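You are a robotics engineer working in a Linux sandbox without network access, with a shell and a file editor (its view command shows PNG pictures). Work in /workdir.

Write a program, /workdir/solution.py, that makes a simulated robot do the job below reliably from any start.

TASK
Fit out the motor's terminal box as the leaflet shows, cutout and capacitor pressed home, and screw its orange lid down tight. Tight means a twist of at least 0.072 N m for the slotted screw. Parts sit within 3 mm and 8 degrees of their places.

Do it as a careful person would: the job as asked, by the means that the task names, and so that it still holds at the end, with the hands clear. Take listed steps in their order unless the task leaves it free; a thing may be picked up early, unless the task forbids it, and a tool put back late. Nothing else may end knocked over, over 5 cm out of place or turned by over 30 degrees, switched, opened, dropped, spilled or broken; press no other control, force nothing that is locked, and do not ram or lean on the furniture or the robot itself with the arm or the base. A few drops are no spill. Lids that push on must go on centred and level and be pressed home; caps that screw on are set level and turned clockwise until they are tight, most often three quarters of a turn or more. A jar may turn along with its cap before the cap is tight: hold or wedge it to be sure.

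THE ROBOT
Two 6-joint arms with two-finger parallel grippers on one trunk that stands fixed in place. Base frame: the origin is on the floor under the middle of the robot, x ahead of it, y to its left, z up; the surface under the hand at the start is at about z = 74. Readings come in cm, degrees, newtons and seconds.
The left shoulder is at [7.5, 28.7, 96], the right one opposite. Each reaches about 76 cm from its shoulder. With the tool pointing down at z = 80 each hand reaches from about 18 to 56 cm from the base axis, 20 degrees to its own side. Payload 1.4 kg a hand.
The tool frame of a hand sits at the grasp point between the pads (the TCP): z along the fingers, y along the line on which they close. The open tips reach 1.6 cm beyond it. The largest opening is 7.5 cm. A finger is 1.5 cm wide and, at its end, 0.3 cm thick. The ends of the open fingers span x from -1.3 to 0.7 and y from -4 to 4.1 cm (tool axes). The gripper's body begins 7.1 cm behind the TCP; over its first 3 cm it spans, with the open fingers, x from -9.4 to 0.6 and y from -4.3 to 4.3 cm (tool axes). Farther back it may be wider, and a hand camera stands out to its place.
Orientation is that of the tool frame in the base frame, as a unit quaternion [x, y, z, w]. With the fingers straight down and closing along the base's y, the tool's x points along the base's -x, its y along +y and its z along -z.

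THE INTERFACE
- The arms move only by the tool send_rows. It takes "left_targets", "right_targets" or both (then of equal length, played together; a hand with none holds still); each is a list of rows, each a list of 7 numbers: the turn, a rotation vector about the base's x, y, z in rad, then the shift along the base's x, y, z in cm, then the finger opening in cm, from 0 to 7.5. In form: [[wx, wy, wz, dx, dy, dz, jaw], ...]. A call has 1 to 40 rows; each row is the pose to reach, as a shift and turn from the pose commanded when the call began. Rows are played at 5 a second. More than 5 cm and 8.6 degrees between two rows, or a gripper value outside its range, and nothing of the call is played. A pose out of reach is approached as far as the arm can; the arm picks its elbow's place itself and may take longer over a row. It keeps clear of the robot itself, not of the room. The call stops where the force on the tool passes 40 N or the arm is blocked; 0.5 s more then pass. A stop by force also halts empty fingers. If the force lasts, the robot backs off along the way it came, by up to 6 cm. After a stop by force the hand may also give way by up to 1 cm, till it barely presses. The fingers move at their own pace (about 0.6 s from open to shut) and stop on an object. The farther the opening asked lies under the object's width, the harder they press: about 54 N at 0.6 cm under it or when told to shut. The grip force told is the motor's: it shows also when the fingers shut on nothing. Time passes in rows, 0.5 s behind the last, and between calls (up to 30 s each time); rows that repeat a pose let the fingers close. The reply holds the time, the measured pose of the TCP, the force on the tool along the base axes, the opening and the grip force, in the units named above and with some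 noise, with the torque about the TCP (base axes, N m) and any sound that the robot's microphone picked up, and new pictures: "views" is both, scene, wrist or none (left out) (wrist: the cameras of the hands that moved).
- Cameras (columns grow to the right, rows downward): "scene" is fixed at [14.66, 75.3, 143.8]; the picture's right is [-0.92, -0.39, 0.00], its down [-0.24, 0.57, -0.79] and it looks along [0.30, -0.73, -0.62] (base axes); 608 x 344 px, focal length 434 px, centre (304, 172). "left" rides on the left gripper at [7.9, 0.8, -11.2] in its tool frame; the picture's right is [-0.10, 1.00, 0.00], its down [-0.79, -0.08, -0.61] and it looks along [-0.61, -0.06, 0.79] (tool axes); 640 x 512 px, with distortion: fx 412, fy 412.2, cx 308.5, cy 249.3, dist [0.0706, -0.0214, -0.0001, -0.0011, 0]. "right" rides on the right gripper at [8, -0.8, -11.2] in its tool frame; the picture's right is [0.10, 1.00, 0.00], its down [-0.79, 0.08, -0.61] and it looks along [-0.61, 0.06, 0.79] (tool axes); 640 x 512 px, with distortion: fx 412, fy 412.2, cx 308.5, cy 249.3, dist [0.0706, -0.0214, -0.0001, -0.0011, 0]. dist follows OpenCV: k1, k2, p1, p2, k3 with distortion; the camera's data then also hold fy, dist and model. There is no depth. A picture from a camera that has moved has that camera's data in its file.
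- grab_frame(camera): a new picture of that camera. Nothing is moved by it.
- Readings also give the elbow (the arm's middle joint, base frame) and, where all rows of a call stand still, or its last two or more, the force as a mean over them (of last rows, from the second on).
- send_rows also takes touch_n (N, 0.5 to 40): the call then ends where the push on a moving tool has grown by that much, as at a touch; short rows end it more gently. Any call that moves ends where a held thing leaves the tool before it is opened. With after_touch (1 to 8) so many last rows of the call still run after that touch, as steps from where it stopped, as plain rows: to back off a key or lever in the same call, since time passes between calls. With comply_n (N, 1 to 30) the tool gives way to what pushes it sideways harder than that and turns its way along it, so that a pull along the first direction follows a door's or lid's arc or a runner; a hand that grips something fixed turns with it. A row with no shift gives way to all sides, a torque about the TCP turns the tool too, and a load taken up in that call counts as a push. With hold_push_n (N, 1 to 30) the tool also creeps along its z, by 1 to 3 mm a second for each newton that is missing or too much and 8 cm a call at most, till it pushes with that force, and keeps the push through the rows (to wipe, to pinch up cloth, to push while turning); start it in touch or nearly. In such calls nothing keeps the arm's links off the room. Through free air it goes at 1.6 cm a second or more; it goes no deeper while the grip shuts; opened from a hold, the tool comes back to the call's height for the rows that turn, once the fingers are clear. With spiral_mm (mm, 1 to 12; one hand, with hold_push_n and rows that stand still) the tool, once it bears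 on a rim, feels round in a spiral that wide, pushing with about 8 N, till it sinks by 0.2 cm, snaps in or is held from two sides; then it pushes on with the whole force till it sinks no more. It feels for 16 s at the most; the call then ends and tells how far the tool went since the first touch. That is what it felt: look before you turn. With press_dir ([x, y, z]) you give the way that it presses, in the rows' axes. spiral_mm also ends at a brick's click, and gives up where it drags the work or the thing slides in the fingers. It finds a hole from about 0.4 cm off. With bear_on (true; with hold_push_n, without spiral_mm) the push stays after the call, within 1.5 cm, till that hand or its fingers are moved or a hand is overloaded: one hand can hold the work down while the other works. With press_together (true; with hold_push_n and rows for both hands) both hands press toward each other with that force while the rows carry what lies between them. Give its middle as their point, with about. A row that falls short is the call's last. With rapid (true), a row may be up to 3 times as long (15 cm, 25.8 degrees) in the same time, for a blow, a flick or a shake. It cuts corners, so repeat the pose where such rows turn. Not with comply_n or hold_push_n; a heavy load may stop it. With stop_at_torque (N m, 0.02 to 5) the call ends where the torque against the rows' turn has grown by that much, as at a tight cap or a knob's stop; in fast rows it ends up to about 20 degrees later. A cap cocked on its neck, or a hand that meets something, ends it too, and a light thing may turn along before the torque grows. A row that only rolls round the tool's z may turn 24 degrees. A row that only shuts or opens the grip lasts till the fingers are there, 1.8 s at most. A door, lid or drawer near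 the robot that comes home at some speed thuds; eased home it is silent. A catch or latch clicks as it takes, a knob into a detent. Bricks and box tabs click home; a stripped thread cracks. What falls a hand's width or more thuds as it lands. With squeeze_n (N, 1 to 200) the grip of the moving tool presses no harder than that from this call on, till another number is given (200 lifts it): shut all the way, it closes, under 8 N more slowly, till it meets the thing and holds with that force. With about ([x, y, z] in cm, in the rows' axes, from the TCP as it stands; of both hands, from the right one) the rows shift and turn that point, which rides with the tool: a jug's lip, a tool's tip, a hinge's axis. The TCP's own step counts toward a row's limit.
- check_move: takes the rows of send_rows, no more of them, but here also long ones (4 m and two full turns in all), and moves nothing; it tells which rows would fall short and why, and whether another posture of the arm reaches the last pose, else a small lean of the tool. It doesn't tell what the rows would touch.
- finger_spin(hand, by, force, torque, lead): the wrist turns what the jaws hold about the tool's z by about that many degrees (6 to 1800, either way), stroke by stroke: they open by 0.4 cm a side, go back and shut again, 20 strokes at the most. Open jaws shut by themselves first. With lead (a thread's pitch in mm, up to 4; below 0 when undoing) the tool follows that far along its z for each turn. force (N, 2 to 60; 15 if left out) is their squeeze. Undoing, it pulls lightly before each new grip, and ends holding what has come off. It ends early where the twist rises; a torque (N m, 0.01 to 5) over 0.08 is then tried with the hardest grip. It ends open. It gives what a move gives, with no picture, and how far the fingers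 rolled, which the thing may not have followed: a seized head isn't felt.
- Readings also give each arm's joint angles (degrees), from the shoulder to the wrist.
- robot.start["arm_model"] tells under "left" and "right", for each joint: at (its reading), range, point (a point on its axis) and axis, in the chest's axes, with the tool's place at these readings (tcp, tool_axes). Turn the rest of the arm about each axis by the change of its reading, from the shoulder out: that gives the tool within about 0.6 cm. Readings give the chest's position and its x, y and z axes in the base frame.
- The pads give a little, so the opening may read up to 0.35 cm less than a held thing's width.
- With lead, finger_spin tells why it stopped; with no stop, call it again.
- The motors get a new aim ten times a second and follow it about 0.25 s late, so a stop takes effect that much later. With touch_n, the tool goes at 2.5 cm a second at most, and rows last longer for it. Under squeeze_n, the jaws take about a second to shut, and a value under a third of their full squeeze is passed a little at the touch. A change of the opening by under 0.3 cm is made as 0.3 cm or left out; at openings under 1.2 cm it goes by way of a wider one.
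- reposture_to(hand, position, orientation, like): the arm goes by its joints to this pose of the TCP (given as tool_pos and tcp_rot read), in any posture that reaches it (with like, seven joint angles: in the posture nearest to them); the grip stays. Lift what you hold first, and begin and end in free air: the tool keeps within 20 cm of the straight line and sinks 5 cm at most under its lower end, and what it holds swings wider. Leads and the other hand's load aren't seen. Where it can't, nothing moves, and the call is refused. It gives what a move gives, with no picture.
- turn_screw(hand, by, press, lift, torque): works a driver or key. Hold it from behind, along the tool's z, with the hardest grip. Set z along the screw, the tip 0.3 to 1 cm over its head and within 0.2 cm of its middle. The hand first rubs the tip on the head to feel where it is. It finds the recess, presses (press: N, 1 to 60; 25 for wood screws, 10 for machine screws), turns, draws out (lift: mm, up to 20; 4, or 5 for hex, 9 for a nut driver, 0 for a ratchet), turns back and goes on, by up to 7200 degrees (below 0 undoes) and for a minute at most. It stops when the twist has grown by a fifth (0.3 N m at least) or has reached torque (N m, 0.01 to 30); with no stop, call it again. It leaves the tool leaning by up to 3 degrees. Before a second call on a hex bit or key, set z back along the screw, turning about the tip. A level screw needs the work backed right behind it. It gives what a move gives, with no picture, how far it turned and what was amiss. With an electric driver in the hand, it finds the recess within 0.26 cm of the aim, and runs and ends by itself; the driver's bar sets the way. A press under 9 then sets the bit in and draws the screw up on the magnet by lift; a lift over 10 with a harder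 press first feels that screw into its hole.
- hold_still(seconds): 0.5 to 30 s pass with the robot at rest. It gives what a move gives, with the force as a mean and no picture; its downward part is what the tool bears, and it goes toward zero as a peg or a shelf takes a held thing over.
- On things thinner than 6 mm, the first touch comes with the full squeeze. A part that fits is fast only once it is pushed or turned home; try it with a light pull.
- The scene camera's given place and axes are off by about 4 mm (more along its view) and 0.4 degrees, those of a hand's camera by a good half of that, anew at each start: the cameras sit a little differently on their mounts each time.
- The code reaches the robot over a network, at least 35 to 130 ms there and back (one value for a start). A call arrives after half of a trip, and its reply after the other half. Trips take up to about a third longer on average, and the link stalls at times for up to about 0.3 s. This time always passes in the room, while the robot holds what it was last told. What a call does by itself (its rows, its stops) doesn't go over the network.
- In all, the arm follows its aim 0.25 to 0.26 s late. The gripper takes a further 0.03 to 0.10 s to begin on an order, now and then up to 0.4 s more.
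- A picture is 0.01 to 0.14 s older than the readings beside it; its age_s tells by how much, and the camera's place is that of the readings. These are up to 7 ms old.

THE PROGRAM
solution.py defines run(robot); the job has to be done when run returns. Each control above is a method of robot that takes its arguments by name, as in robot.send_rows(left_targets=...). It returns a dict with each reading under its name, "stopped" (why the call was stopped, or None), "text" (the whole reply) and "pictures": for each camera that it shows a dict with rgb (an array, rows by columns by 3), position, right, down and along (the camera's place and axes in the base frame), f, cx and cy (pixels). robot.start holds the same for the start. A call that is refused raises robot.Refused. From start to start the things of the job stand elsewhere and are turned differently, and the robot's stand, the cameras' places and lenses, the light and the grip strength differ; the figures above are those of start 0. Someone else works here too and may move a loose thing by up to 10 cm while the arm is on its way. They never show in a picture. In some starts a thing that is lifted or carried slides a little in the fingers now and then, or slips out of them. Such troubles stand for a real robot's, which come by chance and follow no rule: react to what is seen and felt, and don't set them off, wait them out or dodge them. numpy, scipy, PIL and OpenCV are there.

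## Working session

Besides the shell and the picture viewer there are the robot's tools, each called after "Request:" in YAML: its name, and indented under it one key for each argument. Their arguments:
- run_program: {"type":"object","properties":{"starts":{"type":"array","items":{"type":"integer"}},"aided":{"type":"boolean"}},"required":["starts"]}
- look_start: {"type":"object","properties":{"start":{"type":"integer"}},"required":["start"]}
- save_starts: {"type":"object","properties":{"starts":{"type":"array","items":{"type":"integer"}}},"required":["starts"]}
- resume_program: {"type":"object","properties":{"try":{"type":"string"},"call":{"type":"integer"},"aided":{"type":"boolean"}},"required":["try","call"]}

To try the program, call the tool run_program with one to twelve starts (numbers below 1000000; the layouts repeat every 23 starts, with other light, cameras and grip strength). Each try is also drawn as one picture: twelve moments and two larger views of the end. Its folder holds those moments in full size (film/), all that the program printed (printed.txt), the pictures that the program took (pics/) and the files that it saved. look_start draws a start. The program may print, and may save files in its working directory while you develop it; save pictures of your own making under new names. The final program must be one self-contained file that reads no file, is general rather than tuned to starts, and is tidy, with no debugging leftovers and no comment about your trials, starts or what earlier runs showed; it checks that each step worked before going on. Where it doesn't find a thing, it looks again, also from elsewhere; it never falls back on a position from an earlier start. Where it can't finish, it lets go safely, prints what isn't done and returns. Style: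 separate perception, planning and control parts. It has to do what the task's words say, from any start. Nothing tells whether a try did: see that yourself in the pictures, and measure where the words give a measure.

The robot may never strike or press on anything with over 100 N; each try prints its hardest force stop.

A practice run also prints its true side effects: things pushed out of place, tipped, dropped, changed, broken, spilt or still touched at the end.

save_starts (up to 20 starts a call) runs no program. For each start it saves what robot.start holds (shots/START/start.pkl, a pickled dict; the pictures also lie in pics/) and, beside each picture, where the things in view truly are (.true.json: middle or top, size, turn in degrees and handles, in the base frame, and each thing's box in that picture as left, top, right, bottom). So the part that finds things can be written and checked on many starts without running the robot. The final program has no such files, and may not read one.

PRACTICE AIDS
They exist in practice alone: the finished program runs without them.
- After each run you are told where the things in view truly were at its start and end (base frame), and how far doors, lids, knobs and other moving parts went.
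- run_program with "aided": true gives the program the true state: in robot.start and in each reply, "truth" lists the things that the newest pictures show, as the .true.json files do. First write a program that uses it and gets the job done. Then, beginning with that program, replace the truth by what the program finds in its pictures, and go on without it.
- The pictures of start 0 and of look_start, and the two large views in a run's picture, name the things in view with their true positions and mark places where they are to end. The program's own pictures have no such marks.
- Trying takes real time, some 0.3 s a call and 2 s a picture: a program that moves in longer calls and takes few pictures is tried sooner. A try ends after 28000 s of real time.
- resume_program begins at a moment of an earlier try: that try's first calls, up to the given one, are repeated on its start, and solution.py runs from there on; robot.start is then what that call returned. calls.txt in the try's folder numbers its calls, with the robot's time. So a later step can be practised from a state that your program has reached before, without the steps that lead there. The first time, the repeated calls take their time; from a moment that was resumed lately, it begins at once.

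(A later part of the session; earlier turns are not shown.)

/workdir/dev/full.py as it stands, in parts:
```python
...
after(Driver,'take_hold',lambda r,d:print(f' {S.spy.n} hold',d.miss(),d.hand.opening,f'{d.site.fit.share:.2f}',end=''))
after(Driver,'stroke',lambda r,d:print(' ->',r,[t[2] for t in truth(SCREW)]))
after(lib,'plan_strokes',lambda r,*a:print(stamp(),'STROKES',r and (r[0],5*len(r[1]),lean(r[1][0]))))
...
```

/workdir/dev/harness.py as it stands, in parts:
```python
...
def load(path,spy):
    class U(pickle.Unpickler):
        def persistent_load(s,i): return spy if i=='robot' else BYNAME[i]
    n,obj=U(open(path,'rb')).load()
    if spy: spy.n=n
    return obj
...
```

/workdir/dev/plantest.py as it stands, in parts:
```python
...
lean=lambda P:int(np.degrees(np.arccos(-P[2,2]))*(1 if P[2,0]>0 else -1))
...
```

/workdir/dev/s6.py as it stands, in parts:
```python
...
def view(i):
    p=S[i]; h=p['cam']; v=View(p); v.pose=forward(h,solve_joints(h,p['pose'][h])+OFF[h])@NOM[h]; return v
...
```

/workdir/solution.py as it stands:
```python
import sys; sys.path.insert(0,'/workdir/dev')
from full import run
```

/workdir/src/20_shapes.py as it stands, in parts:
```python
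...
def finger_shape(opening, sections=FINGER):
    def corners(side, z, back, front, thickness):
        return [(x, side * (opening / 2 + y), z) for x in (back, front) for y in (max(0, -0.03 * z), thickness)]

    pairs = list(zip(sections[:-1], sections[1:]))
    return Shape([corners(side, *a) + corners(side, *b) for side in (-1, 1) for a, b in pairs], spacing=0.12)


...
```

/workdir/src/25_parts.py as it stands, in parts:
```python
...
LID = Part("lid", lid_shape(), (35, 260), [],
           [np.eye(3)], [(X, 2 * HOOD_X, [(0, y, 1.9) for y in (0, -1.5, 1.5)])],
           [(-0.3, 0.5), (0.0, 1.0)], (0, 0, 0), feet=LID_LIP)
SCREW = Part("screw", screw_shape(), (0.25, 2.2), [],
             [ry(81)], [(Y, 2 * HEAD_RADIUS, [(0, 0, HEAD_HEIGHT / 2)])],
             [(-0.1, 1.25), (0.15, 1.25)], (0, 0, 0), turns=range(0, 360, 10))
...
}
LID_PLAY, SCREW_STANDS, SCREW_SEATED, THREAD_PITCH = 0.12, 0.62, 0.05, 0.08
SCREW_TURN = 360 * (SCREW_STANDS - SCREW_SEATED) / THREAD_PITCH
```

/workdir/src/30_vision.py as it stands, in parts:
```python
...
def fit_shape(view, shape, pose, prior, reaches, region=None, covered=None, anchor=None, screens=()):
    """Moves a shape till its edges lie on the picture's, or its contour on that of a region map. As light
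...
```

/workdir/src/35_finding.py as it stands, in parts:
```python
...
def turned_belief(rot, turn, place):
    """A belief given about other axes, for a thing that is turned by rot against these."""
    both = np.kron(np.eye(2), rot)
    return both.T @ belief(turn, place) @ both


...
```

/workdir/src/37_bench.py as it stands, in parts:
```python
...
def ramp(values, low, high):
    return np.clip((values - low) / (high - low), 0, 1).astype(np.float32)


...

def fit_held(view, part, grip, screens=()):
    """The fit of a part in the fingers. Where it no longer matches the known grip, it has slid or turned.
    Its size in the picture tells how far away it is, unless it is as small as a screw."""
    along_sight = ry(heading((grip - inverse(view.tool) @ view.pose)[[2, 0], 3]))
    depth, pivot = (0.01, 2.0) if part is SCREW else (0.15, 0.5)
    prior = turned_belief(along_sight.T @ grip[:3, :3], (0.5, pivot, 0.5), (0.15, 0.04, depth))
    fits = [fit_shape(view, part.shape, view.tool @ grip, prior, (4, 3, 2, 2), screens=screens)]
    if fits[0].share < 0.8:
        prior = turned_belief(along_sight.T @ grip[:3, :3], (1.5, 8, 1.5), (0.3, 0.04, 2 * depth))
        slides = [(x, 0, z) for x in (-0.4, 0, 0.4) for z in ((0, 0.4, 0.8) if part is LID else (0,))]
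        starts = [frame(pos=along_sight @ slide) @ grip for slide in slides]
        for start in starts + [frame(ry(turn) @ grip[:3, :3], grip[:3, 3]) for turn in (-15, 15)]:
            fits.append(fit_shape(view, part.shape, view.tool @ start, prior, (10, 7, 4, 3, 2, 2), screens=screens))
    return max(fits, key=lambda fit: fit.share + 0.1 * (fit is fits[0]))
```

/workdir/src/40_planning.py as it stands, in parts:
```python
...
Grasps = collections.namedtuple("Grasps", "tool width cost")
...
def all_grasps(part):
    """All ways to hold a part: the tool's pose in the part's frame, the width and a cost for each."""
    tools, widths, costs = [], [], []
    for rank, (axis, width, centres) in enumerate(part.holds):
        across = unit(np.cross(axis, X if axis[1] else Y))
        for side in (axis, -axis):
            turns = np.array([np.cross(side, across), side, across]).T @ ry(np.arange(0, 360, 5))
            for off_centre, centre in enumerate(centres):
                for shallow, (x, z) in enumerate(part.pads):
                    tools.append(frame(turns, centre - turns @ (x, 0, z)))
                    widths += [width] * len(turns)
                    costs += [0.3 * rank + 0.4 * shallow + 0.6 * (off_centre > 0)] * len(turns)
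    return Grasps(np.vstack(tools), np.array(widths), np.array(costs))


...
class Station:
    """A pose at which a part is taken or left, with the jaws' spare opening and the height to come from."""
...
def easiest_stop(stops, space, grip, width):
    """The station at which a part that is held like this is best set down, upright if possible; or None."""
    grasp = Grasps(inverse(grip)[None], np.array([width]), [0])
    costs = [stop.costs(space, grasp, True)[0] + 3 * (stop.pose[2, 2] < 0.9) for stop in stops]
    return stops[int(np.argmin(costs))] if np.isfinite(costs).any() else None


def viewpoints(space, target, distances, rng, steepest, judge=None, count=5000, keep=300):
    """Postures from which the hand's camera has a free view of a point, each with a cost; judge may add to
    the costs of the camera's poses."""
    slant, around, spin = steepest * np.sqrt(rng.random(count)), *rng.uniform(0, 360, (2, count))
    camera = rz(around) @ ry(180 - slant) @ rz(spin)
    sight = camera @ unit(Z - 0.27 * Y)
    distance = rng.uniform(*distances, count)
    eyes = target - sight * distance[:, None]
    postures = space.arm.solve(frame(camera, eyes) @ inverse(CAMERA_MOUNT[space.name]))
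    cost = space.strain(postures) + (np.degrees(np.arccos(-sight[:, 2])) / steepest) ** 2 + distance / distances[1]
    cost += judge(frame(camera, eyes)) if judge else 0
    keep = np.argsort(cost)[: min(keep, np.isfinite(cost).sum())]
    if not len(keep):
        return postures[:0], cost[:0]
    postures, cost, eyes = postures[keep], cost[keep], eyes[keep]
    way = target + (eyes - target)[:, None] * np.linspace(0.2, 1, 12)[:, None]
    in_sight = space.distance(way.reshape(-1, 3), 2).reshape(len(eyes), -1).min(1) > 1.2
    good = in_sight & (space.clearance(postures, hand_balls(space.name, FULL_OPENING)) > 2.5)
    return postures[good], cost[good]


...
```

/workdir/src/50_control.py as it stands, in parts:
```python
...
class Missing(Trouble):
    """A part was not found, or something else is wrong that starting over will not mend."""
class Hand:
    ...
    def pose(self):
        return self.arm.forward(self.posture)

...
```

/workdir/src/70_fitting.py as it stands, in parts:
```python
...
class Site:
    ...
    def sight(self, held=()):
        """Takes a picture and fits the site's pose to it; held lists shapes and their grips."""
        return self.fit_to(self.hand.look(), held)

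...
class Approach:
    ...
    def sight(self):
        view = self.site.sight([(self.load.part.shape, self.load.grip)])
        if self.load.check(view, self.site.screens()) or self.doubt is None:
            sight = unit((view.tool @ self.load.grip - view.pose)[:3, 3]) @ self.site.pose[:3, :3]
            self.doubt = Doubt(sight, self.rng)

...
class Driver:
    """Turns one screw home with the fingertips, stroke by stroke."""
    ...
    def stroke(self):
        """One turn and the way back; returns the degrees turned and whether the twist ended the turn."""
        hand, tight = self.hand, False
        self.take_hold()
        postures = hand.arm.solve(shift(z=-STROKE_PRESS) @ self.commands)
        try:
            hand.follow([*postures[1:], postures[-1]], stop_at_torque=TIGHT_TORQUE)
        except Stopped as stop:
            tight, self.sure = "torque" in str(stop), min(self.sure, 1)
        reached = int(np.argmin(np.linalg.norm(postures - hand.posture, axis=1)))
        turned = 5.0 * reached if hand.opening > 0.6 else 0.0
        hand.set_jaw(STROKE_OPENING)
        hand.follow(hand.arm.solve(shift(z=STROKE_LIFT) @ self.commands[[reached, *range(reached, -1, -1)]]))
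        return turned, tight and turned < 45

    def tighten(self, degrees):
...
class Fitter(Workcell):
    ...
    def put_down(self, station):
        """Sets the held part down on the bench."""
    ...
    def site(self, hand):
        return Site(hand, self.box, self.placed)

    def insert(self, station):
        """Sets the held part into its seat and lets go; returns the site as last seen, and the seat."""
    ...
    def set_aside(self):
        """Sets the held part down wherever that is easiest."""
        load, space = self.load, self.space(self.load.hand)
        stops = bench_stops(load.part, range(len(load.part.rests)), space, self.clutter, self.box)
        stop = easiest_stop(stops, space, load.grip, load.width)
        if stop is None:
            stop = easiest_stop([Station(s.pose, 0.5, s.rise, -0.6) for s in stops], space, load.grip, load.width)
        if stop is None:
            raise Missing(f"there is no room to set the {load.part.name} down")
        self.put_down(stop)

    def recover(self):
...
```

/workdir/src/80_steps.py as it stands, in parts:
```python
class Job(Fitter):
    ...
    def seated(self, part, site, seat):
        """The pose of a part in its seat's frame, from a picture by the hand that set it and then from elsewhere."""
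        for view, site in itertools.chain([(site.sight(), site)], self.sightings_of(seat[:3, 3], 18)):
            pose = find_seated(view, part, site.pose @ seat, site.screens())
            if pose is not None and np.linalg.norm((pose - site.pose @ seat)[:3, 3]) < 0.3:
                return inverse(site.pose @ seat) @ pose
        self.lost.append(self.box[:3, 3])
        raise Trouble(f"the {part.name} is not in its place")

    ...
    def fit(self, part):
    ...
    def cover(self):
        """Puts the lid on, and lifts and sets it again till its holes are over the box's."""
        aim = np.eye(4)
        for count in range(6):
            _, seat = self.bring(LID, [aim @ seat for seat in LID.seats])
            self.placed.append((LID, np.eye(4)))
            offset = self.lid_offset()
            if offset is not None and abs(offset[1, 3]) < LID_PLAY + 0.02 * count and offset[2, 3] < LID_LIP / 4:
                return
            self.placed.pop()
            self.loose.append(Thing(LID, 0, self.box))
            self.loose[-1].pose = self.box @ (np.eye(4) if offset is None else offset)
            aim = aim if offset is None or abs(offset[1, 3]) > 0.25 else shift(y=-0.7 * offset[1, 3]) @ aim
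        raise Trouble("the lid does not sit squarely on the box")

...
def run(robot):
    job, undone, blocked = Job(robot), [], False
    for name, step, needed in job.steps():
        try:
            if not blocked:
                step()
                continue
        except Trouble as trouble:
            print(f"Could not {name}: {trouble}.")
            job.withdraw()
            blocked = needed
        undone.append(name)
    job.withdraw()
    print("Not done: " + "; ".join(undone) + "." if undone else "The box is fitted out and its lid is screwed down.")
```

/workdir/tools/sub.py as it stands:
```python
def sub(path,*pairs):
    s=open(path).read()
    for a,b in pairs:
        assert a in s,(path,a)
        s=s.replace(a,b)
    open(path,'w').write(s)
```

View /workdir/tmp/c.jpg

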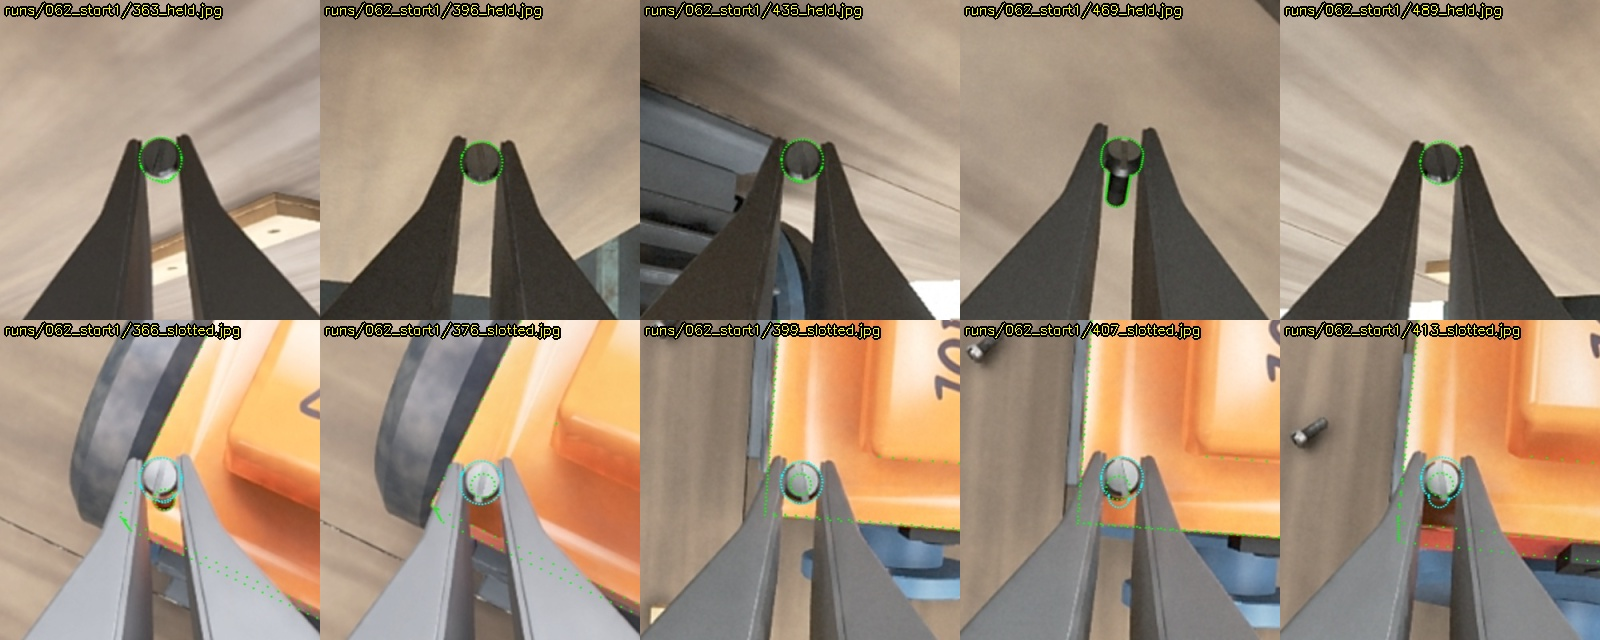

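```bash
cd /workdir; python - <<'EOF'
import sys; sys.path.insert(0,'tools')
from sub import sub
s=open('src/37_bench.py').read()
a=s.index('def fit_held')
s=s[:a]+'''def shank_in_sight(grips):
    """The degrees between a held screw's axis and the hand camera's line of sight to it."""
    sights = unit(CAMERA_MOUNT["left"][:3, 3] * (1, 0, 1) - grips[..., :3, 3])
    return np.degrees(np.arccos(np.abs(np.sum(sights * grips[..., :3, 2], -1)).clip(0, 1)))


def fit_held(view, part, grip, screens=()):
    """The fit of a part in the fingers. Where it no longer matches the known grip, it has slid or turned. Its size
    in the picture tells how far away it is, unless it is as small as a screw, whose head may also hide its lean."""
    along_sight = ry(heading((grip - inverse(view.tool) @ view.pose)[[2, 0], 3]))
    depth, pivot = (0.01, 2.0) if part is SCREW else (0.15, 0.5)
    turns, free = ((), 0.04) if part is SCREW and shank_in_sight(grip) < 18 else ((-15, 15), 1.0)
    prior = turned_belief(along_sight.T @ grip[:3, :3], (0.5, free * pivot, 0.5), (0.15, 0.04, depth))
    fits = [fit_shape(view, part.shape, view.tool @ grip, prior, (4, 3, 2, 2), screens=screens)]
    if fits[0].share < 0.8:
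        prior = turned_belief(along_sight.T @ grip[:3, :3], (1.5, free * 8, 1.5), (0.3, 0.04, 2 * depth))
        slides = [(x, 0, z) for x in (-0.4, 0, 0.4) for z in ((0, 0.4, 0.8) if part is LID else (0,))]
        starts = [frame(pos=along_sight @ slide) @ grip for slide in slides]
        for start in starts + [frame(ry(turn) @ grip[:3, :3], grip[:3, 3]) for turn in turns]:
            fits.append(fit_shape(view, part.shape, view.tool @ start, prior, (10, 7, 4, 3, 2, 2), screens=screens))
    most = max(fit.count for fit in fits) + 1
    return max(fits, key=lambda fit: fit.share + 0.1 * (fit is fits[0]) + (part is SCREW) * fit.count / most)
'''
open('src/37_bench.py','w').write(s)
sub('src/40_planning.py',("""    return Grasps(np.vstack(tools), np.array(widths), np.array(costs))
""","""    tools = np.vstack(tools)
    unseen = 3 * ramp(shank_in_sight(inverse(tools)), 27, 21) if part is SCREW else 0
    return Grasps(tools, np.array(widths), np.array(costs) + unseen)
"""),
('''def viewpoints(space''','''def any_way_up(stop, part, grip, width):
    """A station near a stop at which an upright tool brings a part down to the bench, however it is held."""
    tool = frame(rz(heading((stop.pose @ inverse(grip))[:3, 1]) - 90) @ DOWN, stop.pose[:3, 3])
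    lowest = apply(tool, np.vstack([apply(grip, part.shape.points), finger_shape(width).points]))[:, 2].min()
    return Station(shift(z=TABLE_Z + 0.2 - lowest) @ tool @ grip, 0.5, stop.rise, -0.2)


def viewpoints(space'''))
sub('src/70_fitting.py',("""        stop = easiest_stop(stops, space, load.grip, load.width)
        if stop is None:
            stop = easiest_stop([Station(s.pose, 0.5, s.rise, -0.6) for s in stops], space, load.grip, load.width)
        if stop is None:
            raise Missing(f"there is no room to set the {load.part.name} down")
        self.put_down(stop)
""","""        tight = [Station(stop.pose, 0.5, stop.rise, -0.3) for stop in stops]
        for options in (stops, tight, [any_way_up(stop, load.part, load.grip, load.width) for stop in stops]):
            stop = easiest_stop(options, space, load.grip, load.width)
            if stop:
                return self.put_down(stop)
        raise Missing(f"there is no room to set the {load.part.name} down")
"""),
("""        turned = 5.0 * reached if hand.opening > 0.6 else 0.0
""","""        turned, held = 5.0 * reached, hand.opening > 0.6
"""),("""        return turned, tight and turned < 45
""","""        return turned * held, tight and held and turned < 45
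"""))
sub('src/25_parts.py',("0.12, 0.62, 0.05, 0.08","0.12, 0.56, 0.05, 0.08"))
sub('src/80_steps.py',("""            if pose is not None and np.linalg.norm((pose - site.pose @ seat)[:3, 3]) < 0.3:""",
"""            if pose is not None and np.linalg.norm((pose - site.pose @ seat)[:3, 3] * (1, 1, 0.7)) < 0.3:"""),
("offset[2, 3] < LID_LIP / 4","offset[2, 3] < LID_LIP / 2"),
("            blocked = needed\n","            blocked = needed or job.load is not None\n"))
EOF
cd dev; cat plantest.py | head -50; python plantest.py "[1,2,19]" 2>&1 | grep -i "screw\|start\|layout" | cut -c1-200
```

```text
from harness import *
lean=lambda P:int(np.degrees(np.arccos(-P[2,2]))*(1 if P[2,0]>0 else -1))
def describe(th,mv):
    T=th.pose@mv.tool; s=f"{mv.hand[0]}{'' if mv.final else '*'}{lean(T)} c{mv.cost:.0f}"
    if mv.askew:
        y0=(th.pose@inverse(mv.grip))[:3,1]; s+=f' ASKEW tilt{np.degrees(np.arcsin(T[2,1])):.0f} yaw{wrap(heading(T[:3,1])-heading(y0)):.0f} o{mv.opening:.1f} z{apply(mv.grip,th.part.holds[0][2][:1])[0,2]:.2f}'
    return s
if __name__=='__main__':
  for s in eval(sys.argv[1]):
    c=surveyed(s); c.clutter.rebuild(); out=[]; t0=time.time(); H=[frame(pos=h+LID_PLATE*Z) for h in HOLES]; holes=list(H)
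    for th in sorted(c.loose,key=lambda t:PARTS.index(t.part)):
        part=th.part; seats=[h@t for h in holes for t in SCREW.seats] if part is SCREW else part.seats; tag=part.name.split()[-1][:3]
        mv=c.plan(th,seats)
        if mv is None: out.append(tag+f':NONE{th.pose[:2,3].round()}')
        elif mv.askew or mv.cost>19: out.append(f"{tag}:"+describe(th,mv))
        c.loose.remove(th)
        if part is SCREW: holes.pop(0)
        else: c.placed.append((part,part.seats[0]))
        if part in (CUTOUT,CAPACITOR):
            opening, sunk = (1.4, 0.25) if part is CAPACITOR else (0.0, 0.0)
            top = part.seats[0][:3, 3] + (part.high - sunk) * Z; pl=c.placed.pop()
            if plan_press([c.space(h) for h in c.usable], c.box @ shift(*top), HARDEST_PRESS, opening) is None: out.append(tag+':NOPRESS')
            c.placed.append(pl)
    st=[plan_strokes([c.space(h) for h in c.usable],(c.box@h)[:3,3]) for h in H]
    print(s,f'{time.time()-t0:.0f}s',' | '.join(out),'strokes',[p and f'{p[0][0]}{5*len(p[1])-5}/{lean(p[1][0])}' for p in st],flush=True)
```

```bash
cd /workdir/dev; sed -i 's/mv=c.plan(th,seats)/mv=c.plan(th,c.goals(part,seats))/; s/elif mv.askew or mv.cost>19: out.append(f"{tag}:"+describe(th,mv))/elif mv.askew or mv.cost>19 or part is SCREW: out.append(f"{tag}:"+describe(th,mv))/' plantest.py; sed -i 's/c=surveyed(s); c.clutter.rebuild();/c=surveyed(s); c.__class__=Job; c.clutter.rebuild();/' plantest.py; timeout 500 python plantest.py "[1,2,19,5,18,0]" 2>&1 | tail -8| cut -c1-330
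```

```text
1 24s scr:r-21 c10 | scr:r-41 c12 | scr:r-21 c11 | scr:r-36 c14 strokes ['r175/-45', 'l155/-45', 'r50/-45', 'l40/-45']
2 25s blo:l*12 c3 ASKEW tilt-11 yaw2 o2.8 z0.97 | scr:l*1 c15 | scr:l*14 c15 | scr:l*26 c3 ASKEW tilt-1 yaw-16 o2.1 z1.25 | scr:l*1 c16 strokes ['l140/-40', 'l145/-45', 'l130/0', 'l130/0']
19 10s lid:r*17 c8 ASKEW tilt-14 yaw8 o6.9 z1.26 | scr:l-21 c10 | scr:r31 c13 | scr:r36 c12 | scr:l*-34 c21 strokes ['r130/-45', 'l155/-45', 'r45/-59', 'l45/-54']
5 27s cap:r*-45 c20 | scr:r*1 c14 | scr:r36 c12 | scr:r*29 c16 | scr:r*-14 c18 strokes ['r180/-45', 'r95/-45', 'r105/-4', 'r75/-19']
18 26s blo:l*-3 c4 ASKEW tilt3 yaw30 o5.0 z1.05 | scr:l-21 c10 | scr:l-21 c10 | scr:l*4 c16 | scr:r*14 c16 strokes ['l145/-45', 'l160/-45', 'l125/-4', 'l125/-4']
0 37s cut:l*5 c21 | scr:l-21 c10 | scr:l36 c12 | scr:r*-14 c17 | scr:l*-1 c16 strokes ['r140/-45', 'l175/-40', 'l45/-25', 'l45/-19']
```

```bash
cd /workdir; cat > dev/short.py <<'EOF'
from full import *
def few(self, degrees):
    self.site.sight(); self.commands = self.site.pose @ self.tools
    for _ in range(4): self.stroke()
    return True
Driver.tighten=few
_hh=lib.head_height
lib.head_height=lambda *a:(_hh(*a),0.0)[1]
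EOF
sed -i 's/from full import run/from short import run/' solution.py; sed -i "s/\[t\[2\] for t in truth(SCREW)\]/[(t[2],int(t[4])) for t in truth(SCREW)]/" dev/full.py
```

```text
(no output)
```

Request:
run_program:
  starts: [23,25,26,27,28,29,32,33,35,36,39,42]
  aided: true

```text
start 23: the program ran to its end; ended at 1307 s after 679 calls; force stops 0; side effects: none; picture: runs/063_start23/film.png
truly, at the start (base frame, cm): terminal block middle [41.1, 12.1, 74.7], turned 88.0 degrees; cable grommet middle [29.9, 19.4, 74.9], turned -162.0 degrees; hooded box lid middle [60.3, -17.2, 75.7], turned 174.0 degrees; thermal cutout middle [40.2, 34.3, 74.8], turned -170.0 degrees; run capacitor middle [31.5, 6.4, 75.5], turned 4.0 degrees; slotted screw middle [30.9, 28.5, 74.4], turned 167.0 degrees; slotted screw middle [38.1, -1.2, 74.4], turned -68.0 degrees; slotted screw middle [32.9, -10.1, 74.3], turned 148.0 degrees; slotted screw middle [37.0, -14.5, 74.3], turned 166.0 degrees; open pump motor middle [50.5, 9.1, 81.3], turned -90.0 degrees; flat screwdriver middle [60.0, 33.2, 85.3], turned -86.0 degrees; blue wound pole middle [40.1, -35.0, 76.8], turned 0.0 degrees; blue wound pole middle [47.1, -35.0, 76.8], turned 0.0 degrees; cross screwdriver middle [57.7, -35.5, 84.8], turned -107.0 degrees
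truly, at the end (base frame, cm): cable grommet middle [50.5, 3.8, 87.6], turned -90.0 degrees; hooded box lid middle [50.5, 10.1, 89.9], turned -90.0 degrees; slotted screw middle [54.8, 4.5, 88.9], turned 18.0 degrees; red wound pole middle [40.1, -49.0, 76.8], turned 0.0 degrees; yellow wound pole middle [40.1, -42.0, 76.8], turned 0.0 degrees; red wound pole middle [47.1, -49.0, 76.8], turned 0.0 degrees; yellow wound pole middle [47.1, -42.0, 76.8], turned 0.0 degrees; blue wound pole middle [47.1, -35.0, 76.8], turned 0.0 degrees; cross screwdriver middle [57.7, -35.5, 84.8], turned -107.0 degrees
0:128 1:252 2:413 3:494 4:538 5:657 6:706 7:754 8:814 9:924 10:1031 11:1101 12:1215 13:1296 cpu 136
1 ['94:the terminal block is no longer where it was']

start 25: the program ran to its end; ended at 520 s after 259 calls; force stops 0; side effects: st pole tipped; st pole tipped; st pole was pushed out of place; st pole was pushed out of place; picture: runs/063_start25/film.png
truly, at the start (base frame, cm): cable grommet middle [11.7, 60.5, 74.9], turned 143.0 degrees; hooded box lid middle [52.4, 33.7, 75.7], turned 117.0 degrees; thermal cutout middle [-6.1, 60.1, 74.9], turned 122.0 degrees; run capacitor middle [5.4, 62.4, 75.5], turned -120.0 degrees; slotted screw middle [48.1, 20.6, 74.4], turned -142.0 degrees; slotted screw middle [41.9, 51.0, 74.3], turned -3.0 degrees; slotted screw middle [27.1, 24.7, 74.4], turned -153.0 degrees; open pump motor middle [29.3, 49.2, 81.3], turned -45.0 degrees; cross screwdriver middle [65.9, 22.7, 84.8], turned -62.0 degrees; red wound pole middle [63.0, 0.8, 76.8], turned 45.0 degrees; blue wound pole middle [53.1, 10.7, 76.8], turned 45.0 degrees; yellow wound pole middle [58.1, 5.8, 76.8], turned 45.0 degrees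; blue wound pole middle [58.1, 15.7, 76.8], turned 45.0 degrees; flat screwdriver middle [18.9, 72.9, 85.3], turned -41.0 degrees; leaflet middle [51.3, 69.9, 87.3], turned -34.0 degrees
truly, at the end (base frame, cm): terminal block middle [25.0, 49.4, 87.1], turned -45.0 degrees; cable grommet middle [11.7, 60.5, 74.9], turned 143.0 degrees; hooded box lid middle [52.4, 33.7, 75.7], turned 117.0 degrees; thermal cutout middle [-6.1, 60.1, 74.9], turned 122.0 degrees; run capacitor middle [5.4, 62.4, 75.5], turned -120.0 degrees; open pump motor middle [29.3, 49.2, 81.3], turned -45.0 degrees; flat screwdriver middle [18.9, 72.9, 85.3], turned -41.0 degrees; leaflet middle [51.3, 69.9, 87.3], turned -34.0 degrees
0:120 1:217 FAIL fit the thermal cutout: the fingers did not close on the thermal cutout as they should cpu 62
8 ['144:the thermal cutout is no longer where it was', '158:the thermal cutout is no longer where it was', '165:the thermal cutout is no longer where it was', '181:the thermal cutout is no longer where it was', '195:the thermal cutout is no longer where it was', '210:the thermal cutout is no longer where it was', '234:the fingers did not close on the thermal cut', '255:the fingers did not close on the thermal cut']

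start 26: the program ran to its end; ended at 1515 s after 772 calls; force stops 0; side effects: none; picture: runs/063_start26/film.png
truly, at the start (base frame, cm): terminal block middle [40.5, 16.2, 74.7], turned -112.0 degrees; cable grommet middle [49.7, 41.5, 74.9], turned -68.0 degrees; hooded box lid middle [52.1, -11.5, 75.7], turned 173.0 degrees; thermal cutout middle [30.6, 29.9, 74.9], turned -138.0 degrees; run capacitor middle [65.7, 15.1, 75.5], turned -35.0 degrees; slotted screw middle [35.8, 28.9, 74.3], turned 150.0 degrees; slotted screw middle [29.6, 8.4, 74.3], turned -176.0 degrees; slotted screw middle [39.5, 30.7, 74.4], turned -102.0 degrees; slotted screw middle [39.5, 22.1, 74.3], turned 130.0 degrees; yellow wound pole middle [40.1, -32.0, 76.8], turned 0.0 degrees; blue wound pole middle [40.1, -25.0, 76.8], turned 0.0 degrees; yellow wound pole middle [47.1, -32.0, 76.8], turned 0.0 degrees; blue wound pole middle [47.1, -25.0, 76.8], turned 0.0 degrees; red wound pole middle [40.1, -39.0, 76.8], turned 0.0 degrees; red wound pole middle [47.1, -39.0, 76.8], turned 0.0 degrees; cross screwdriver middle [57.7, -25.5, 84.8], turned -107.0 degrees
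truly, at the end (base frame, cm): cable grommet middle [50.5, 13.8, 87.6], turned -90.0 degrees; hooded box lid middle [50.5, 19.9, 89.9], turned 90.0 degrees; slotted screw middle [54.8, 14.5, 88.9], turned -85.0 degrees; red wound pole middle [40.1, -39.0, 76.8], turned 0.0 degrees; yellow wound pole middle [40.1, -32.0, 76.8], turned 0.0 degrees; red wound pole middle [47.1, -39.0, 76.8], turned 0.0 degrees; slot wedge middle [39.5, -70.0, 77.1], turned 0.0 degrees; blue wound pole middle [40.1, -25.0, 76.8], turned 0.0 degrees; yellow wound pole middle [47.1, -32.0, 76.8], turned 0.0 degrees; slot wedge middle [44.5, -70.0, 77.1], turned 0.0 degrees; flat screwdriver middle [60.0, 43.2, 85.3], turned -86.0 degrees
0:147 1:250 2:526 3:649 4:714 5:784 6:878 7:930 8:970 9:1039 10:1146 11:1302 12:1419 13:1504 cpu 178
4 ['136:the thermal cutout is no longer where it was', '143:the thermal cutout is no longer where it was', '165:stopped in row 5 (left hand): the arm was bl', "661:a pose was out of the left arm's reach"]

start 27: the program ran to its end; ended at 858 s after 480 calls; force stops 1, the hardest at 40 N; side effects: none; picture: runs/063_start27/film.png
truly, at the start (base frame, cm): terminal block middle [35.9, 6.2, 74.7], turned 180.0 degrees; cable grommet middle [33.9, -13.7, 74.9], turned -34.0 degrees; hooded box lid middle [53.6, -30.8, 75.7], turned -82.0 degrees; thermal cutout middle [61.4, 31.4, 74.9], turned 158.0 degrees; run capacitor middle [31.1, 30.4, 75.5], turned -16.0 degrees; slotted screw middle [33.1, -4.5, 74.3], turned -113.0 degrees; slotted screw middle [38.9, -8.4, 74.3], turned -95.0 degrees; slotted screw middle [33.6, -25.1, 74.4], turned 21.0 degrees; slotted screw middle [39.9, -4.0, 74.4], turned 22.0 degrees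; open pump motor middle [50.5, -0.9, 81.3], turned -90.0 degrees; flat screwdriver middle [60.0, 23.2, 85.3], turned -86.0 degrees
truly, at the end (base frame, cm): cable grommet middle [50.5, -6.2, 87.6], turned -90.0 degrees; hooded box lid middle [50.4, -0.1, 89.9], turned 90.0 degrees; slotted screw middle [54.6, 5.4, 89.0], turned -163.0 degrees; slotted screw middle [46.2, -5.5, 89.0], turned 159.0 degrees; slotted screw middle [54.8, -5.5, 89.0], turned -61.0 degrees; slotted screw middle [46.2, 5.5, 89.0], turned 168.0 degrees; open pump motor middle [50.5, -0.9, 81.3], turned -90.0 degrees; blue wound pole middle [47.1, -45.0, 76.8], turned 0.0 degrees
Traceback (most recent call last):
  File "numpy/random/_generator.pyx", line 1098, in numpy.random._generator.Generator.uniform
  File "numpy/random/_common.pyx", line 635, in numpy.random._common.cont
  File "numpy/random/_common.pyx", line 433, in numpy.random._common.check_constraint
ValueError: high - low < 0

0:127 1:183 2:290 3:384 4:439 5:513 6:561 7:610 8:707 cpu 94
2 ['93:stopped in row 13 (left hand): the force on ', '472:the screw is not in its place']

start 28: the program ran to its end; ended at 1003 s after 477 calls; force stops 0; side effects: none; picture: runs/063_start28/film.png
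truly, at the start (base frame, cm): terminal block middle [35.5, -17.3, 74.7], turned -159.0 degrees; cable grommet middle [49.0, -6.3, 74.9], turned -123.0 degrees; hooded box lid middle [45.7, -57.1, 75.7], turned 133.0 degrees; thermal cutout middle [56.8, -13.1, 74.9], turned -96.0 degrees; run capacitor middle [65.8, -21.7, 75.5], turned -45.0 degrees; slotted screw middle [26.5, -22.7, 74.3], turned -160.0 degrees; slotted screw middle [52.9, -7.5, 74.4], turned -166.0 degrees; slotted screw middle [39.8, -22.7, 74.4], turned 125.0 degrees; slotted screw middle [39.1, -12.9, 74.4], turned -115.0 degrees; open pump motor middle [49.2, -29.3, 81.3], turned -135.0 degrees
truly, at the end (base frame, cm): terminal block middle [49.2, -25.0, 87.1], turned -135.0 degrees; cable grommet middle [49.0, -6.3, 74.9], turned -123.0 degrees; hooded box lid middle [45.7, -57.1, 75.7], turned 133.0 degrees; thermal cutout middle [45.8, -28.4, 87.5], turned 44.0 degrees; run capacitor middle [50.2, -29.4, 88.2], turned -134.0 degrees; slotted screw middle [26.5, -22.7, 74.3], turned -160.0 degrees; slotted screw middle [39.8, -22.7, 74.4], turned 125.0 degrees; slotted screw middle [39.1, -12.9, 74.4], turned -115.0 degrees; cross screwdriver middle [22.7, -65.9, 84.8], turned -152.0 degrees; insulating disc middle [15.9, -72.5, 74.9], turned -135.0 degrees; open pump motor middle [49.2, -29.3, 81.3], turned -135.0 degrees
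0:144 1:213 2:722 FAIL fit the capacitor: no capacitor was found cpu 339
4 ['212:the thermal cutout does not get any nearer t', '226:stopped in row 20 (right hand): the held thi', '380:the capacitor is not in its place', '473:no capacitor was found']

start 29: the program ran to its end; ended at 1364 s after 666 calls; force stops 0; side effects: none; picture: runs/063_start29/film.png
truly, at the start (base frame, cm): terminal block middle [38.4, -10.6, 74.7], turned -107.0 degrees; cable grommet middle [33.3, 11.4, 74.9], turned -93.0 degrees; hooded box lid middle [54.1, -24.9, 75.7], turned -178.0 degrees; thermal cutout middle [55.4, 27.9, 74.9], turned -138.0 degrees; run capacitor middle [44.4, 15.1, 75.5], turned -148.0 degrees; slotted screw middle [36.4, -24.4, 74.4], turned -72.0 degrees; slotted screw middle [39.7, 1.9, 74.3], turned 167.0 degrees; slotted screw middle [49.9, -37.8, 74.4], turned 154.0 degrees; open pump motor middle [50.5, -5.9, 81.3], turned -90.0 degrees; flat screwdriver middle [60.0, 18.2, 85.3], turned -86.0 degrees; blue wound pole middle [40.1, -50.0, 76.8], turned 0.0 degrees
truly, at the end (base frame, cm): hooded box lid middle [50.5, -5.0, 89.9], turned -90.0 degrees; slotted screw middle [46.2, 0.5, 88.8], turned -97.0 degrees; slotted screw middle [69.1, -6.1, 74.3], turned -27.0 degrees; slotted screw middle [46.2, -10.5, 88.8], turned -104.0 degrees; blue wound pole middle [40.1, -50.0, 76.8], turned 0.0 degrees; yellow wound pole middle [40.1, -57.0, 76.8], turned 0.0 degrees; red wound pole middle [40.1, -64.0, 76.8], turned 0.0 degrees; blue wound pole middle [47.1, -50.0, 76.8], turned 0.0 degrees; yellow wound pole middle [47.1, -57.0, 76.8], turned 0.0 degrees; cross screwdriver middle [57.7, -50.5, 84.8], turned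 -107.0 degrees; red wound pole middle [47.1, -64.0, 76.8], turned 0.0 degrees
0:133 1:201 2:292 3:347 4:386 5:450 6:558 7:650 8:689 FAIL set screw 4: no screw was found 10:1162 FAIL tighten the screw in hole 4: there is no screw in this hole 12:1283 13:1357 cpu 112
4 ['402:the fingers did not close on the screw as th', '434:the fingers did not close on the screw as th', '543:no screw was found', '586:there is no screw in this hole']

start 32: the program ran to its end; ended at 813 s after 461 calls; force stops 0; side effects: none; picture: runs/063_start32/film.png
truly, at the start (base frame, cm): terminal block middle [29.8, -8.3, 74.7], turned 159.0 degrees; cable grommet middle [34.7, -10.7, 74.9], turned -33.0 degrees; hooded box lid middle [55.9, -32.5, 75.7], turned -32.0 degrees; thermal cutout middle [40.1, 3.3, 74.9], turned 180.0 degrees; run capacitor middle [34.5, 20.0, 75.5], turned 48.0 degrees; slotted screw middle [35.6, -4.7, 74.3], turned 110.0 degrees; slotted screw middle [40.5, 8.2, 74.4], turned -101.0 degrees; slotted screw middle [63.8, -13.8, 74.4], turned 144.0 degrees; slotted screw middle [35.3, -28.5, 74.3], turned 126.0 degrees; flat screwdriver middle [60.0, 18.2, 85.3], turned -86.0 degrees; open pump motor middle [50.5, -5.9, 81.3], turned -90.0 degrees; blue wound pole middle [40.1, -50.0, 76.8], turned 0.0 degrees; blue wound pole middle [47.1, -50.0, 76.8], turned 0.0 degrees
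truly, at the end (base frame, cm): cable grommet middle [50.5, -11.2, 87.6], turned -90.0 degrees; hooded box lid middle [50.5, -5.0, 89.9], turned 90.0 degrees; slotted screw middle [46.4, -9.7, 88.5], turned -112.0 degrees; slotted screw middle [54.8, -10.5, 89.0], turned -68.0 degrees; slotted screw middle [46.2, -10.5, 89.0], turned -101.0 degrees; open pump motor middle [50.5, -5.9, 81.3], turned -90.0 degrees; leaflet middle [78.7, -11.8, 87.3], turned -95.0 degrees; cross screwdriver middle [57.7, -50.5, 84.8], turned -107.0 degrees
Traceback (most recent call last):
  File "numpy/random/_generator.pyx", line 1098, in numpy.random._generator.Generator.uniform
  File "numpy/random/_common.pyx", line 635, in numpy.random._common.cont
  File "numpy/random/_common.pyx", line 433, in numpy.random._common.check_constraint
ValueError: high - low < 0

0:132 1:193 2:273 3:349 4:388 5:445 6:551 7:623 8:813 cpu 90
2 ['299:the screw is not in its place', '381:the fingers did not close on the screw as th']

start 33: the program ran to its end; ended at 1244 s after 650 calls; force stops 1, the hardest at 40 N; side effects: none; picture: runs/063_start33/film.png
truly, at the start (base frame, cm): terminal block middle [34.1, -2.1, 74.7], turned -159.0 degrees; cable grommet middle [40.0, 9.3, 74.9], turned 54.0 degrees; hooded box lid middle [58.9, -30.8, 75.7], turned 9.0 degrees; thermal cutout middle [46.6, 20.7, 74.9], turned 147.0 degrees; run capacitor middle [34.6, 5.8, 75.5], turned -91.0 degrees; slotted screw middle [45.9, -37.1, 74.3], turned -163.0 degrees; slotted screw middle [39.6, -9.6, 74.3], turned -177.0 degrees; slotted screw middle [49.5, -36.3, 74.3], turned 143.0 degrees; slotted screw middle [33.8, -11.7, 74.3], turned -97.0 degrees; yellow wound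 pole middle [40.1, -52.0, 76.8], turned 0.0 degrees; blue wound pole middle [40.1, -45.0, 76.8], turned 0.0 degrees; red wound pole middle [40.1, -59.0, 76.8], turned 0.0 degrees; open pump motor middle [50.5, -0.9, 81.3], turned -90.0 degrees; yellow wound pole middle [47.1, -52.0, 76.8], turned 0.0 degrees; blue wound pole middle [47.1, -45.0, 76.8], turned 0.0 degrees; red wound pole middle [47.1, -59.0, 76.8], turned 0.0 degrees
truly, at the end (base frame, cm): cable grommet middle [50.5, -6.2, 87.6], turned 90.0 degrees; hooded box lid middle [50.5, 0.0, 89.9], turned 90.0 degrees; slotted screw middle [46.2, 5.5, 88.8], turned -126.0 degrees; slotted screw middle [46.2, -5.5, 88.8], turned 21.0 degrees; blue wound pole middle [40.1, -45.0, 76.8], turned 0.0 degrees; yellow wound pole middle [40.1, -52.0, 76.8], turned 0.0 degrees; red wound pole middle [40.1, -59.0, 76.8], turned 0.0 degrees; blue wound pole middle [47.1, -45.0, 76.8], turned 0.0 degrees; yellow wound pole middle [47.1, -52.0, 76.8], turned 0.0 degrees; red wound pole middle [47.1, -59.0, 76.8], turned 0.0 degrees; cross screwdriver middle [57.7, -45.5, 84.8], turned -107.0 degrees
0:130 1:182 2:258 3:320 4:379 5:439 6:515 7:619 8:702 9:802 10:920 11:989 12:1158 13:1234 cpu 93
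1 ['570:stopped in row 1 (left hand): the force on t']

start 35: the program ran to its end; ended at 1621 s after 793 calls; force stops 0; side effects: none; picture: runs/063_start35/film.png
truly, at the start (base frame, cm): terminal block middle [59.5, 14.8, 74.7], turned -143.0 degrees; cable grommet middle [33.3, 20.7, 74.9], turned 25.0 degrees; hooded box lid middle [52.6, -21.6, 75.7], turned 103.0 degrees; thermal cutout middle [47.6, 15.4, 74.9], turned 137.0 degrees; run capacitor middle [32.5, 6.4, 75.5], turned -149.0 degrees; slotted screw middle [32.5, -5.1, 74.4], turned 170.0 degrees; slotted screw middle [36.2, -1.4, 74.3], turned 134.0 degrees; slotted screw middle [38.5, -6.0, 74.3], turned 150.0 degrees; open pump motor middle [50.5, -0.9, 81.3], turned -90.0 degrees; flat screwdriver middle [60.0, 23.2, 85.3], turned -86.0 degrees
truly, at the end (base frame, cm): hooded box lid middle [50.5, 0.0, 89.9], turned 90.0 degrees; slotted screw middle [46.2, -5.5, 88.8], turned 24.0 degrees; slotted screw middle [46.2, 5.5, 88.8], turned 172.0 degrees; slotted screw middle [60.0, 3.1, 74.3], turned -18.0 degrees; blue wound pole middle [40.1, -45.0, 76.8], turned 0.0 degrees; yellow wound pole middle [40.1, -52.0, 76.8], turned 0.0 degrees; red wound pole middle [40.1, -59.0, 76.8], turned 0.0 degrees; blue wound pole middle [47.1, -45.0, 76.8], turned 0.0 degrees; yellow wound pole middle [47.1, -52.0, 76.8], turned 0.0 degrees; red wound pole middle [47.1, -59.0, 76.8], turned 0.0 degrees; cross screwdriver middle [57.7, -45.5, 84.8], turned -107.0 degrees
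0:134 1:226 2:293 3:367 4:430 5:540 6:639 7:699 8:883 FAIL set screw 4: the screw lies where it cannot be gripped 10:1409 FAIL tighten the screw in hole 4: there is no screw in this hole 12:1527 13:1610 cpu 150
11 ['78:the terminal block is not in the fingers as ', '256:the lid is not in the fingers as it should b', '261:the lid is not in the fingers as it should b', '420:the fingers do not get around the screw', '432:the fingers do not get around the screw', '442:the fingers do not get around the screw', '544:the screw is not in its place', '612:the fingers did not close on the screw as th']

start 36: the program ran to its end; ended at 1285 s after 664 calls; force stops 0; side effects: none; picture: runs/063_start36/film.png
truly, at the start (base frame, cm): terminal block middle [60.3, 14.0, 74.7], turned -160.0 degrees; cable grommet middle [30.5, 30.4, 74.9], turned 29.0 degrees; hooded box lid middle [54.1, -28.2, 75.7], turned 4.0 degrees; thermal cutout middle [40.6, 1.2, 74.9], turned -88.0 degrees; run capacitor middle [50.4, 22.9, 75.5], turned -164.0 degrees; slotted screw middle [61.9, -18.5, 74.4], turned -46.0 degrees; slotted screw middle [36.7, -17.9, 74.3], turned 152.0 degrees; slotted screw middle [35.7, 4.5, 74.4], turned -69.0 degrees; slotted screw middle [35.4, -2.0, 74.3], turned -178.0 degrees; open pump motor middle [50.5, -0.9, 81.3], turned -90.0 degrees; flat screwdriver middle [60.0, 23.2, 85.3], turned -86.0 degrees; blue wound pole middle [40.1, -45.0, 76.8], turned 0.0 degrees; blue wound pole middle [47.1, -45.0, 76.8], turned 0.0 degrees; cross screwdriver middle [57.7, -45.5, 84.8], turned -107.0 degrees
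truly, at the end (base frame, cm): hooded box lid middle [50.4, 0.1, 89.9], turned 90.0 degrees; slotted screw middle [54.8, 5.5, 88.9], turned 71.0 degrees; slotted screw middle [54.8, -5.5, 88.9], turned 33.0 degrees; slotted screw middle [46.2, 5.5, 88.8], turned 139.0 degrees; slotted screw middle [46.2, -5.5, 88.8], turned 23.0 degrees; blue wound pole middle [40.1, -45.0, 76.8], turned 0.0 degrees; yellow wound pole middle [40.1, -52.0, 76.8], turned 0.0 degrees; red wound pole middle [40.1, -59.0, 76.8], turned 0.0 degrees; blue wound pole middle [47.1, -45.0, 76.8], turned 0.0 degrees; yellow wound pole middle [47.1, -52.0, 76.8], turned 0.0 degrees; red wound pole middle [47.1, -59.0, 76.8], turned 0.0 degrees; cross screwdriver middle [57.7, -45.5, 84.8], turned -107.0 degrees
0:124 1:216 2:326 3:428 4:473 5:546 6:651 7:704 8:771 9:900 10:1018 11:1082 12:1198 13:1277 cpu 107
1 ['78:the terminal block is not in the fingers as ']

start 39: the program ran to its end; ended at 1222 s after 619 calls; force stops 0; side effects: none; picture: runs/063_start39/film.png
truly, at the start (base frame, cm): terminal block middle [20.3, -25.3, 74.7], turned 113.0 degrees; cable grommet middle [39.2, -14.9, 74.9], turned 176.0 degrees; hooded box lid middle [32.2, -55.4, 75.7], turned 156.0 degrees; thermal cutout middle [45.6, 3.0, 74.9], turned -172.0 degrees; run capacitor middle [47.1, -8.2, 75.5], turned 140.0 degrees; slotted screw middle [45.9, -40.5, 74.3], turned 84.0 degrees; slotted screw middle [26.9, -46.3, 74.3], turned 164.0 degrees; slotted screw middle [27.2, -18.2, 74.3], turned -10.0 degrees; open pump motor middle [42.1, -29.3, 81.3], turned -135.0 degrees; cross screwdriver middle [15.7, -65.9, 84.8], turned -152.0 degrees; blue wound pole middle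 [8.6, -58.1, 76.8], turned -45.0 degrees
truly, at the end (base frame, cm): cable grommet middle [38.3, -33.0, 87.6], turned 45.0 degrees; hooded box lid middle [42.8, -28.7, 89.9], turned -135.0 degrees; slotted screw middle [43.6, -21.7, 88.9], turned 110.0 degrees; slotted screw middle [41.9, -35.6, 88.9], turned 94.0 degrees; slotted screw middle [35.8, -29.5, 88.8], turned 108.0 degrees; cross screwdriver middle [15.7, -65.9, 84.8], turned -152.0 degrees; blue wound pole middle [8.6, -58.1, 76.8], turned -45.0 degrees; blue wound pole middle [3.6, -53.1, 76.8], turned -45.0 degrees; yellow wound pole middle [3.6, -63.0, 76.8], turned -45.0 degrees; open pump motor middle [42.1, -29.3, 81.3], turned -135.0 degrees; yellow wound pole middle [-1.3, -58.1, 76.8], turned -45.0 degrees; insulating disc middle [8.8, -72.5, 74.9], turned -135.0 degrees; red wound pole middle [-1.3, -68.0, 76.8], turned -45.0 degrees; red wound pole middle [-6.3, -63.0, 76.8], turned -45.0 degrees
0:141 1:213 2:258 3:308 4:359 5:405 6:500 7:560 8:717 FAIL set screw 4: no screw was found 10:1024 FAIL tighten the screw in hole 4: there is no screw in this hole 12:1120 13:1217 cpu 113
3 ['353:the screw is not in its place', '495:no screw was found', '536:there is no screw in this hole']

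start 42: the program ran to its end; ended at 1341 s after 974 calls; force stops 0; side effects: none; picture: runs/063_start42/film.png
truly, at the start (base frame, cm): terminal block middle [35.1, 8.3, 74.7], turned -117.0 degrees; cable grommet middle [44.3, -4.2, 74.9], turned 113.0 degrees; hooded box lid middle [65.3, -17.5, 75.7], turned 114.0 degrees; thermal cutout middle [46.1, 40.3, 74.9], turned -82.0 degrees; run capacitor middle [52.9, 31.8, 75.5], turned 31.0 degrees; slotted screw middle [39.8, -4.4, 74.3], turned 109.0 degrees; slotted screw middle [38.4, -9.7, 74.3], turned -114.0 degrees; slotted screw middle [44.1, 13.1, 74.3], turned 154.0 degrees; slotted screw middle [50.4, -28.2, 74.3], turned -160.0 degrees; open pump motor middle [55.5, 4.1, 81.3], turned -90.0 degrees; blue wound pole middle [45.1, -40.0, 76.8], turned 0.0 degrees; flat screwdriver middle [65.0, 28.2, 85.3], turned -86.0 degrees; blue wound pole middle [52.1, -40.0, 76.8], turned 0.0 degrees; yellow wound pole middle [45.1, -47.0, 76.8], turned 0.0 degrees; cross screwdriver middle [62.7, -40.5, 84.8], turned -107.0 degrees
truly, at the end (base frame, cm): terminal block middle [52.4, 7.2, 87.1], turned -90.0 degrees; cable grommet middle [55.5, -1.2, 87.6], turned 90.0 degrees; hooded box lid middle [59.4, -16.7, 75.7], turned 150.0 degrees; thermal cutout middle [52.5, 2.3, 87.5], turned -89.0 degrees; run capacitor middle [56.3, 5.0, 88.2], turned -91.0 degrees; slotted screw middle [39.8, -4.4, 74.3], turned 109.0 degrees; slotted screw middle [38.4, -9.7, 74.3], turned -114.0 degrees; slotted screw middle [50.4, -28.2, 74.3], turned -160.0 degrees; yellow wound pole middle [45.1, -47.0, 76.8], turned 0.0 degrees; red wound pole middle [45.1, -54.0, 76.8], turned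 0.0 degrees; blue wound pole middle [45.1, -40.0, 76.8], turned 0.0 degrees; yellow wound pole middle [52.1, -47.0, 76.8], turned 0.0 degrees; red wound pole middle [52.1, -54.0, 76.8], turned 0.0 degrees; blue wound pole middle [52.1, -40.0, 76.8], turned 0.0 degrees
0:138 1:187 2:252 3:303 4:358 FAIL put the lid on: the lid does not get any nearer to its place cpu 149
11 ['181:stopped in row 3 (left hand): the arm was bl', '231:the lid is not in the fingers as it should b', '309:the lid does not get any nearer to its place', '403:the lid does not get any nearer to its place', '496:the lid does not get any nearer to its place', '590:the lid does not get any nearer to its place', '685:the lid does not get any nearer to its place', '781:the lid does not get any nearer to its place']
```

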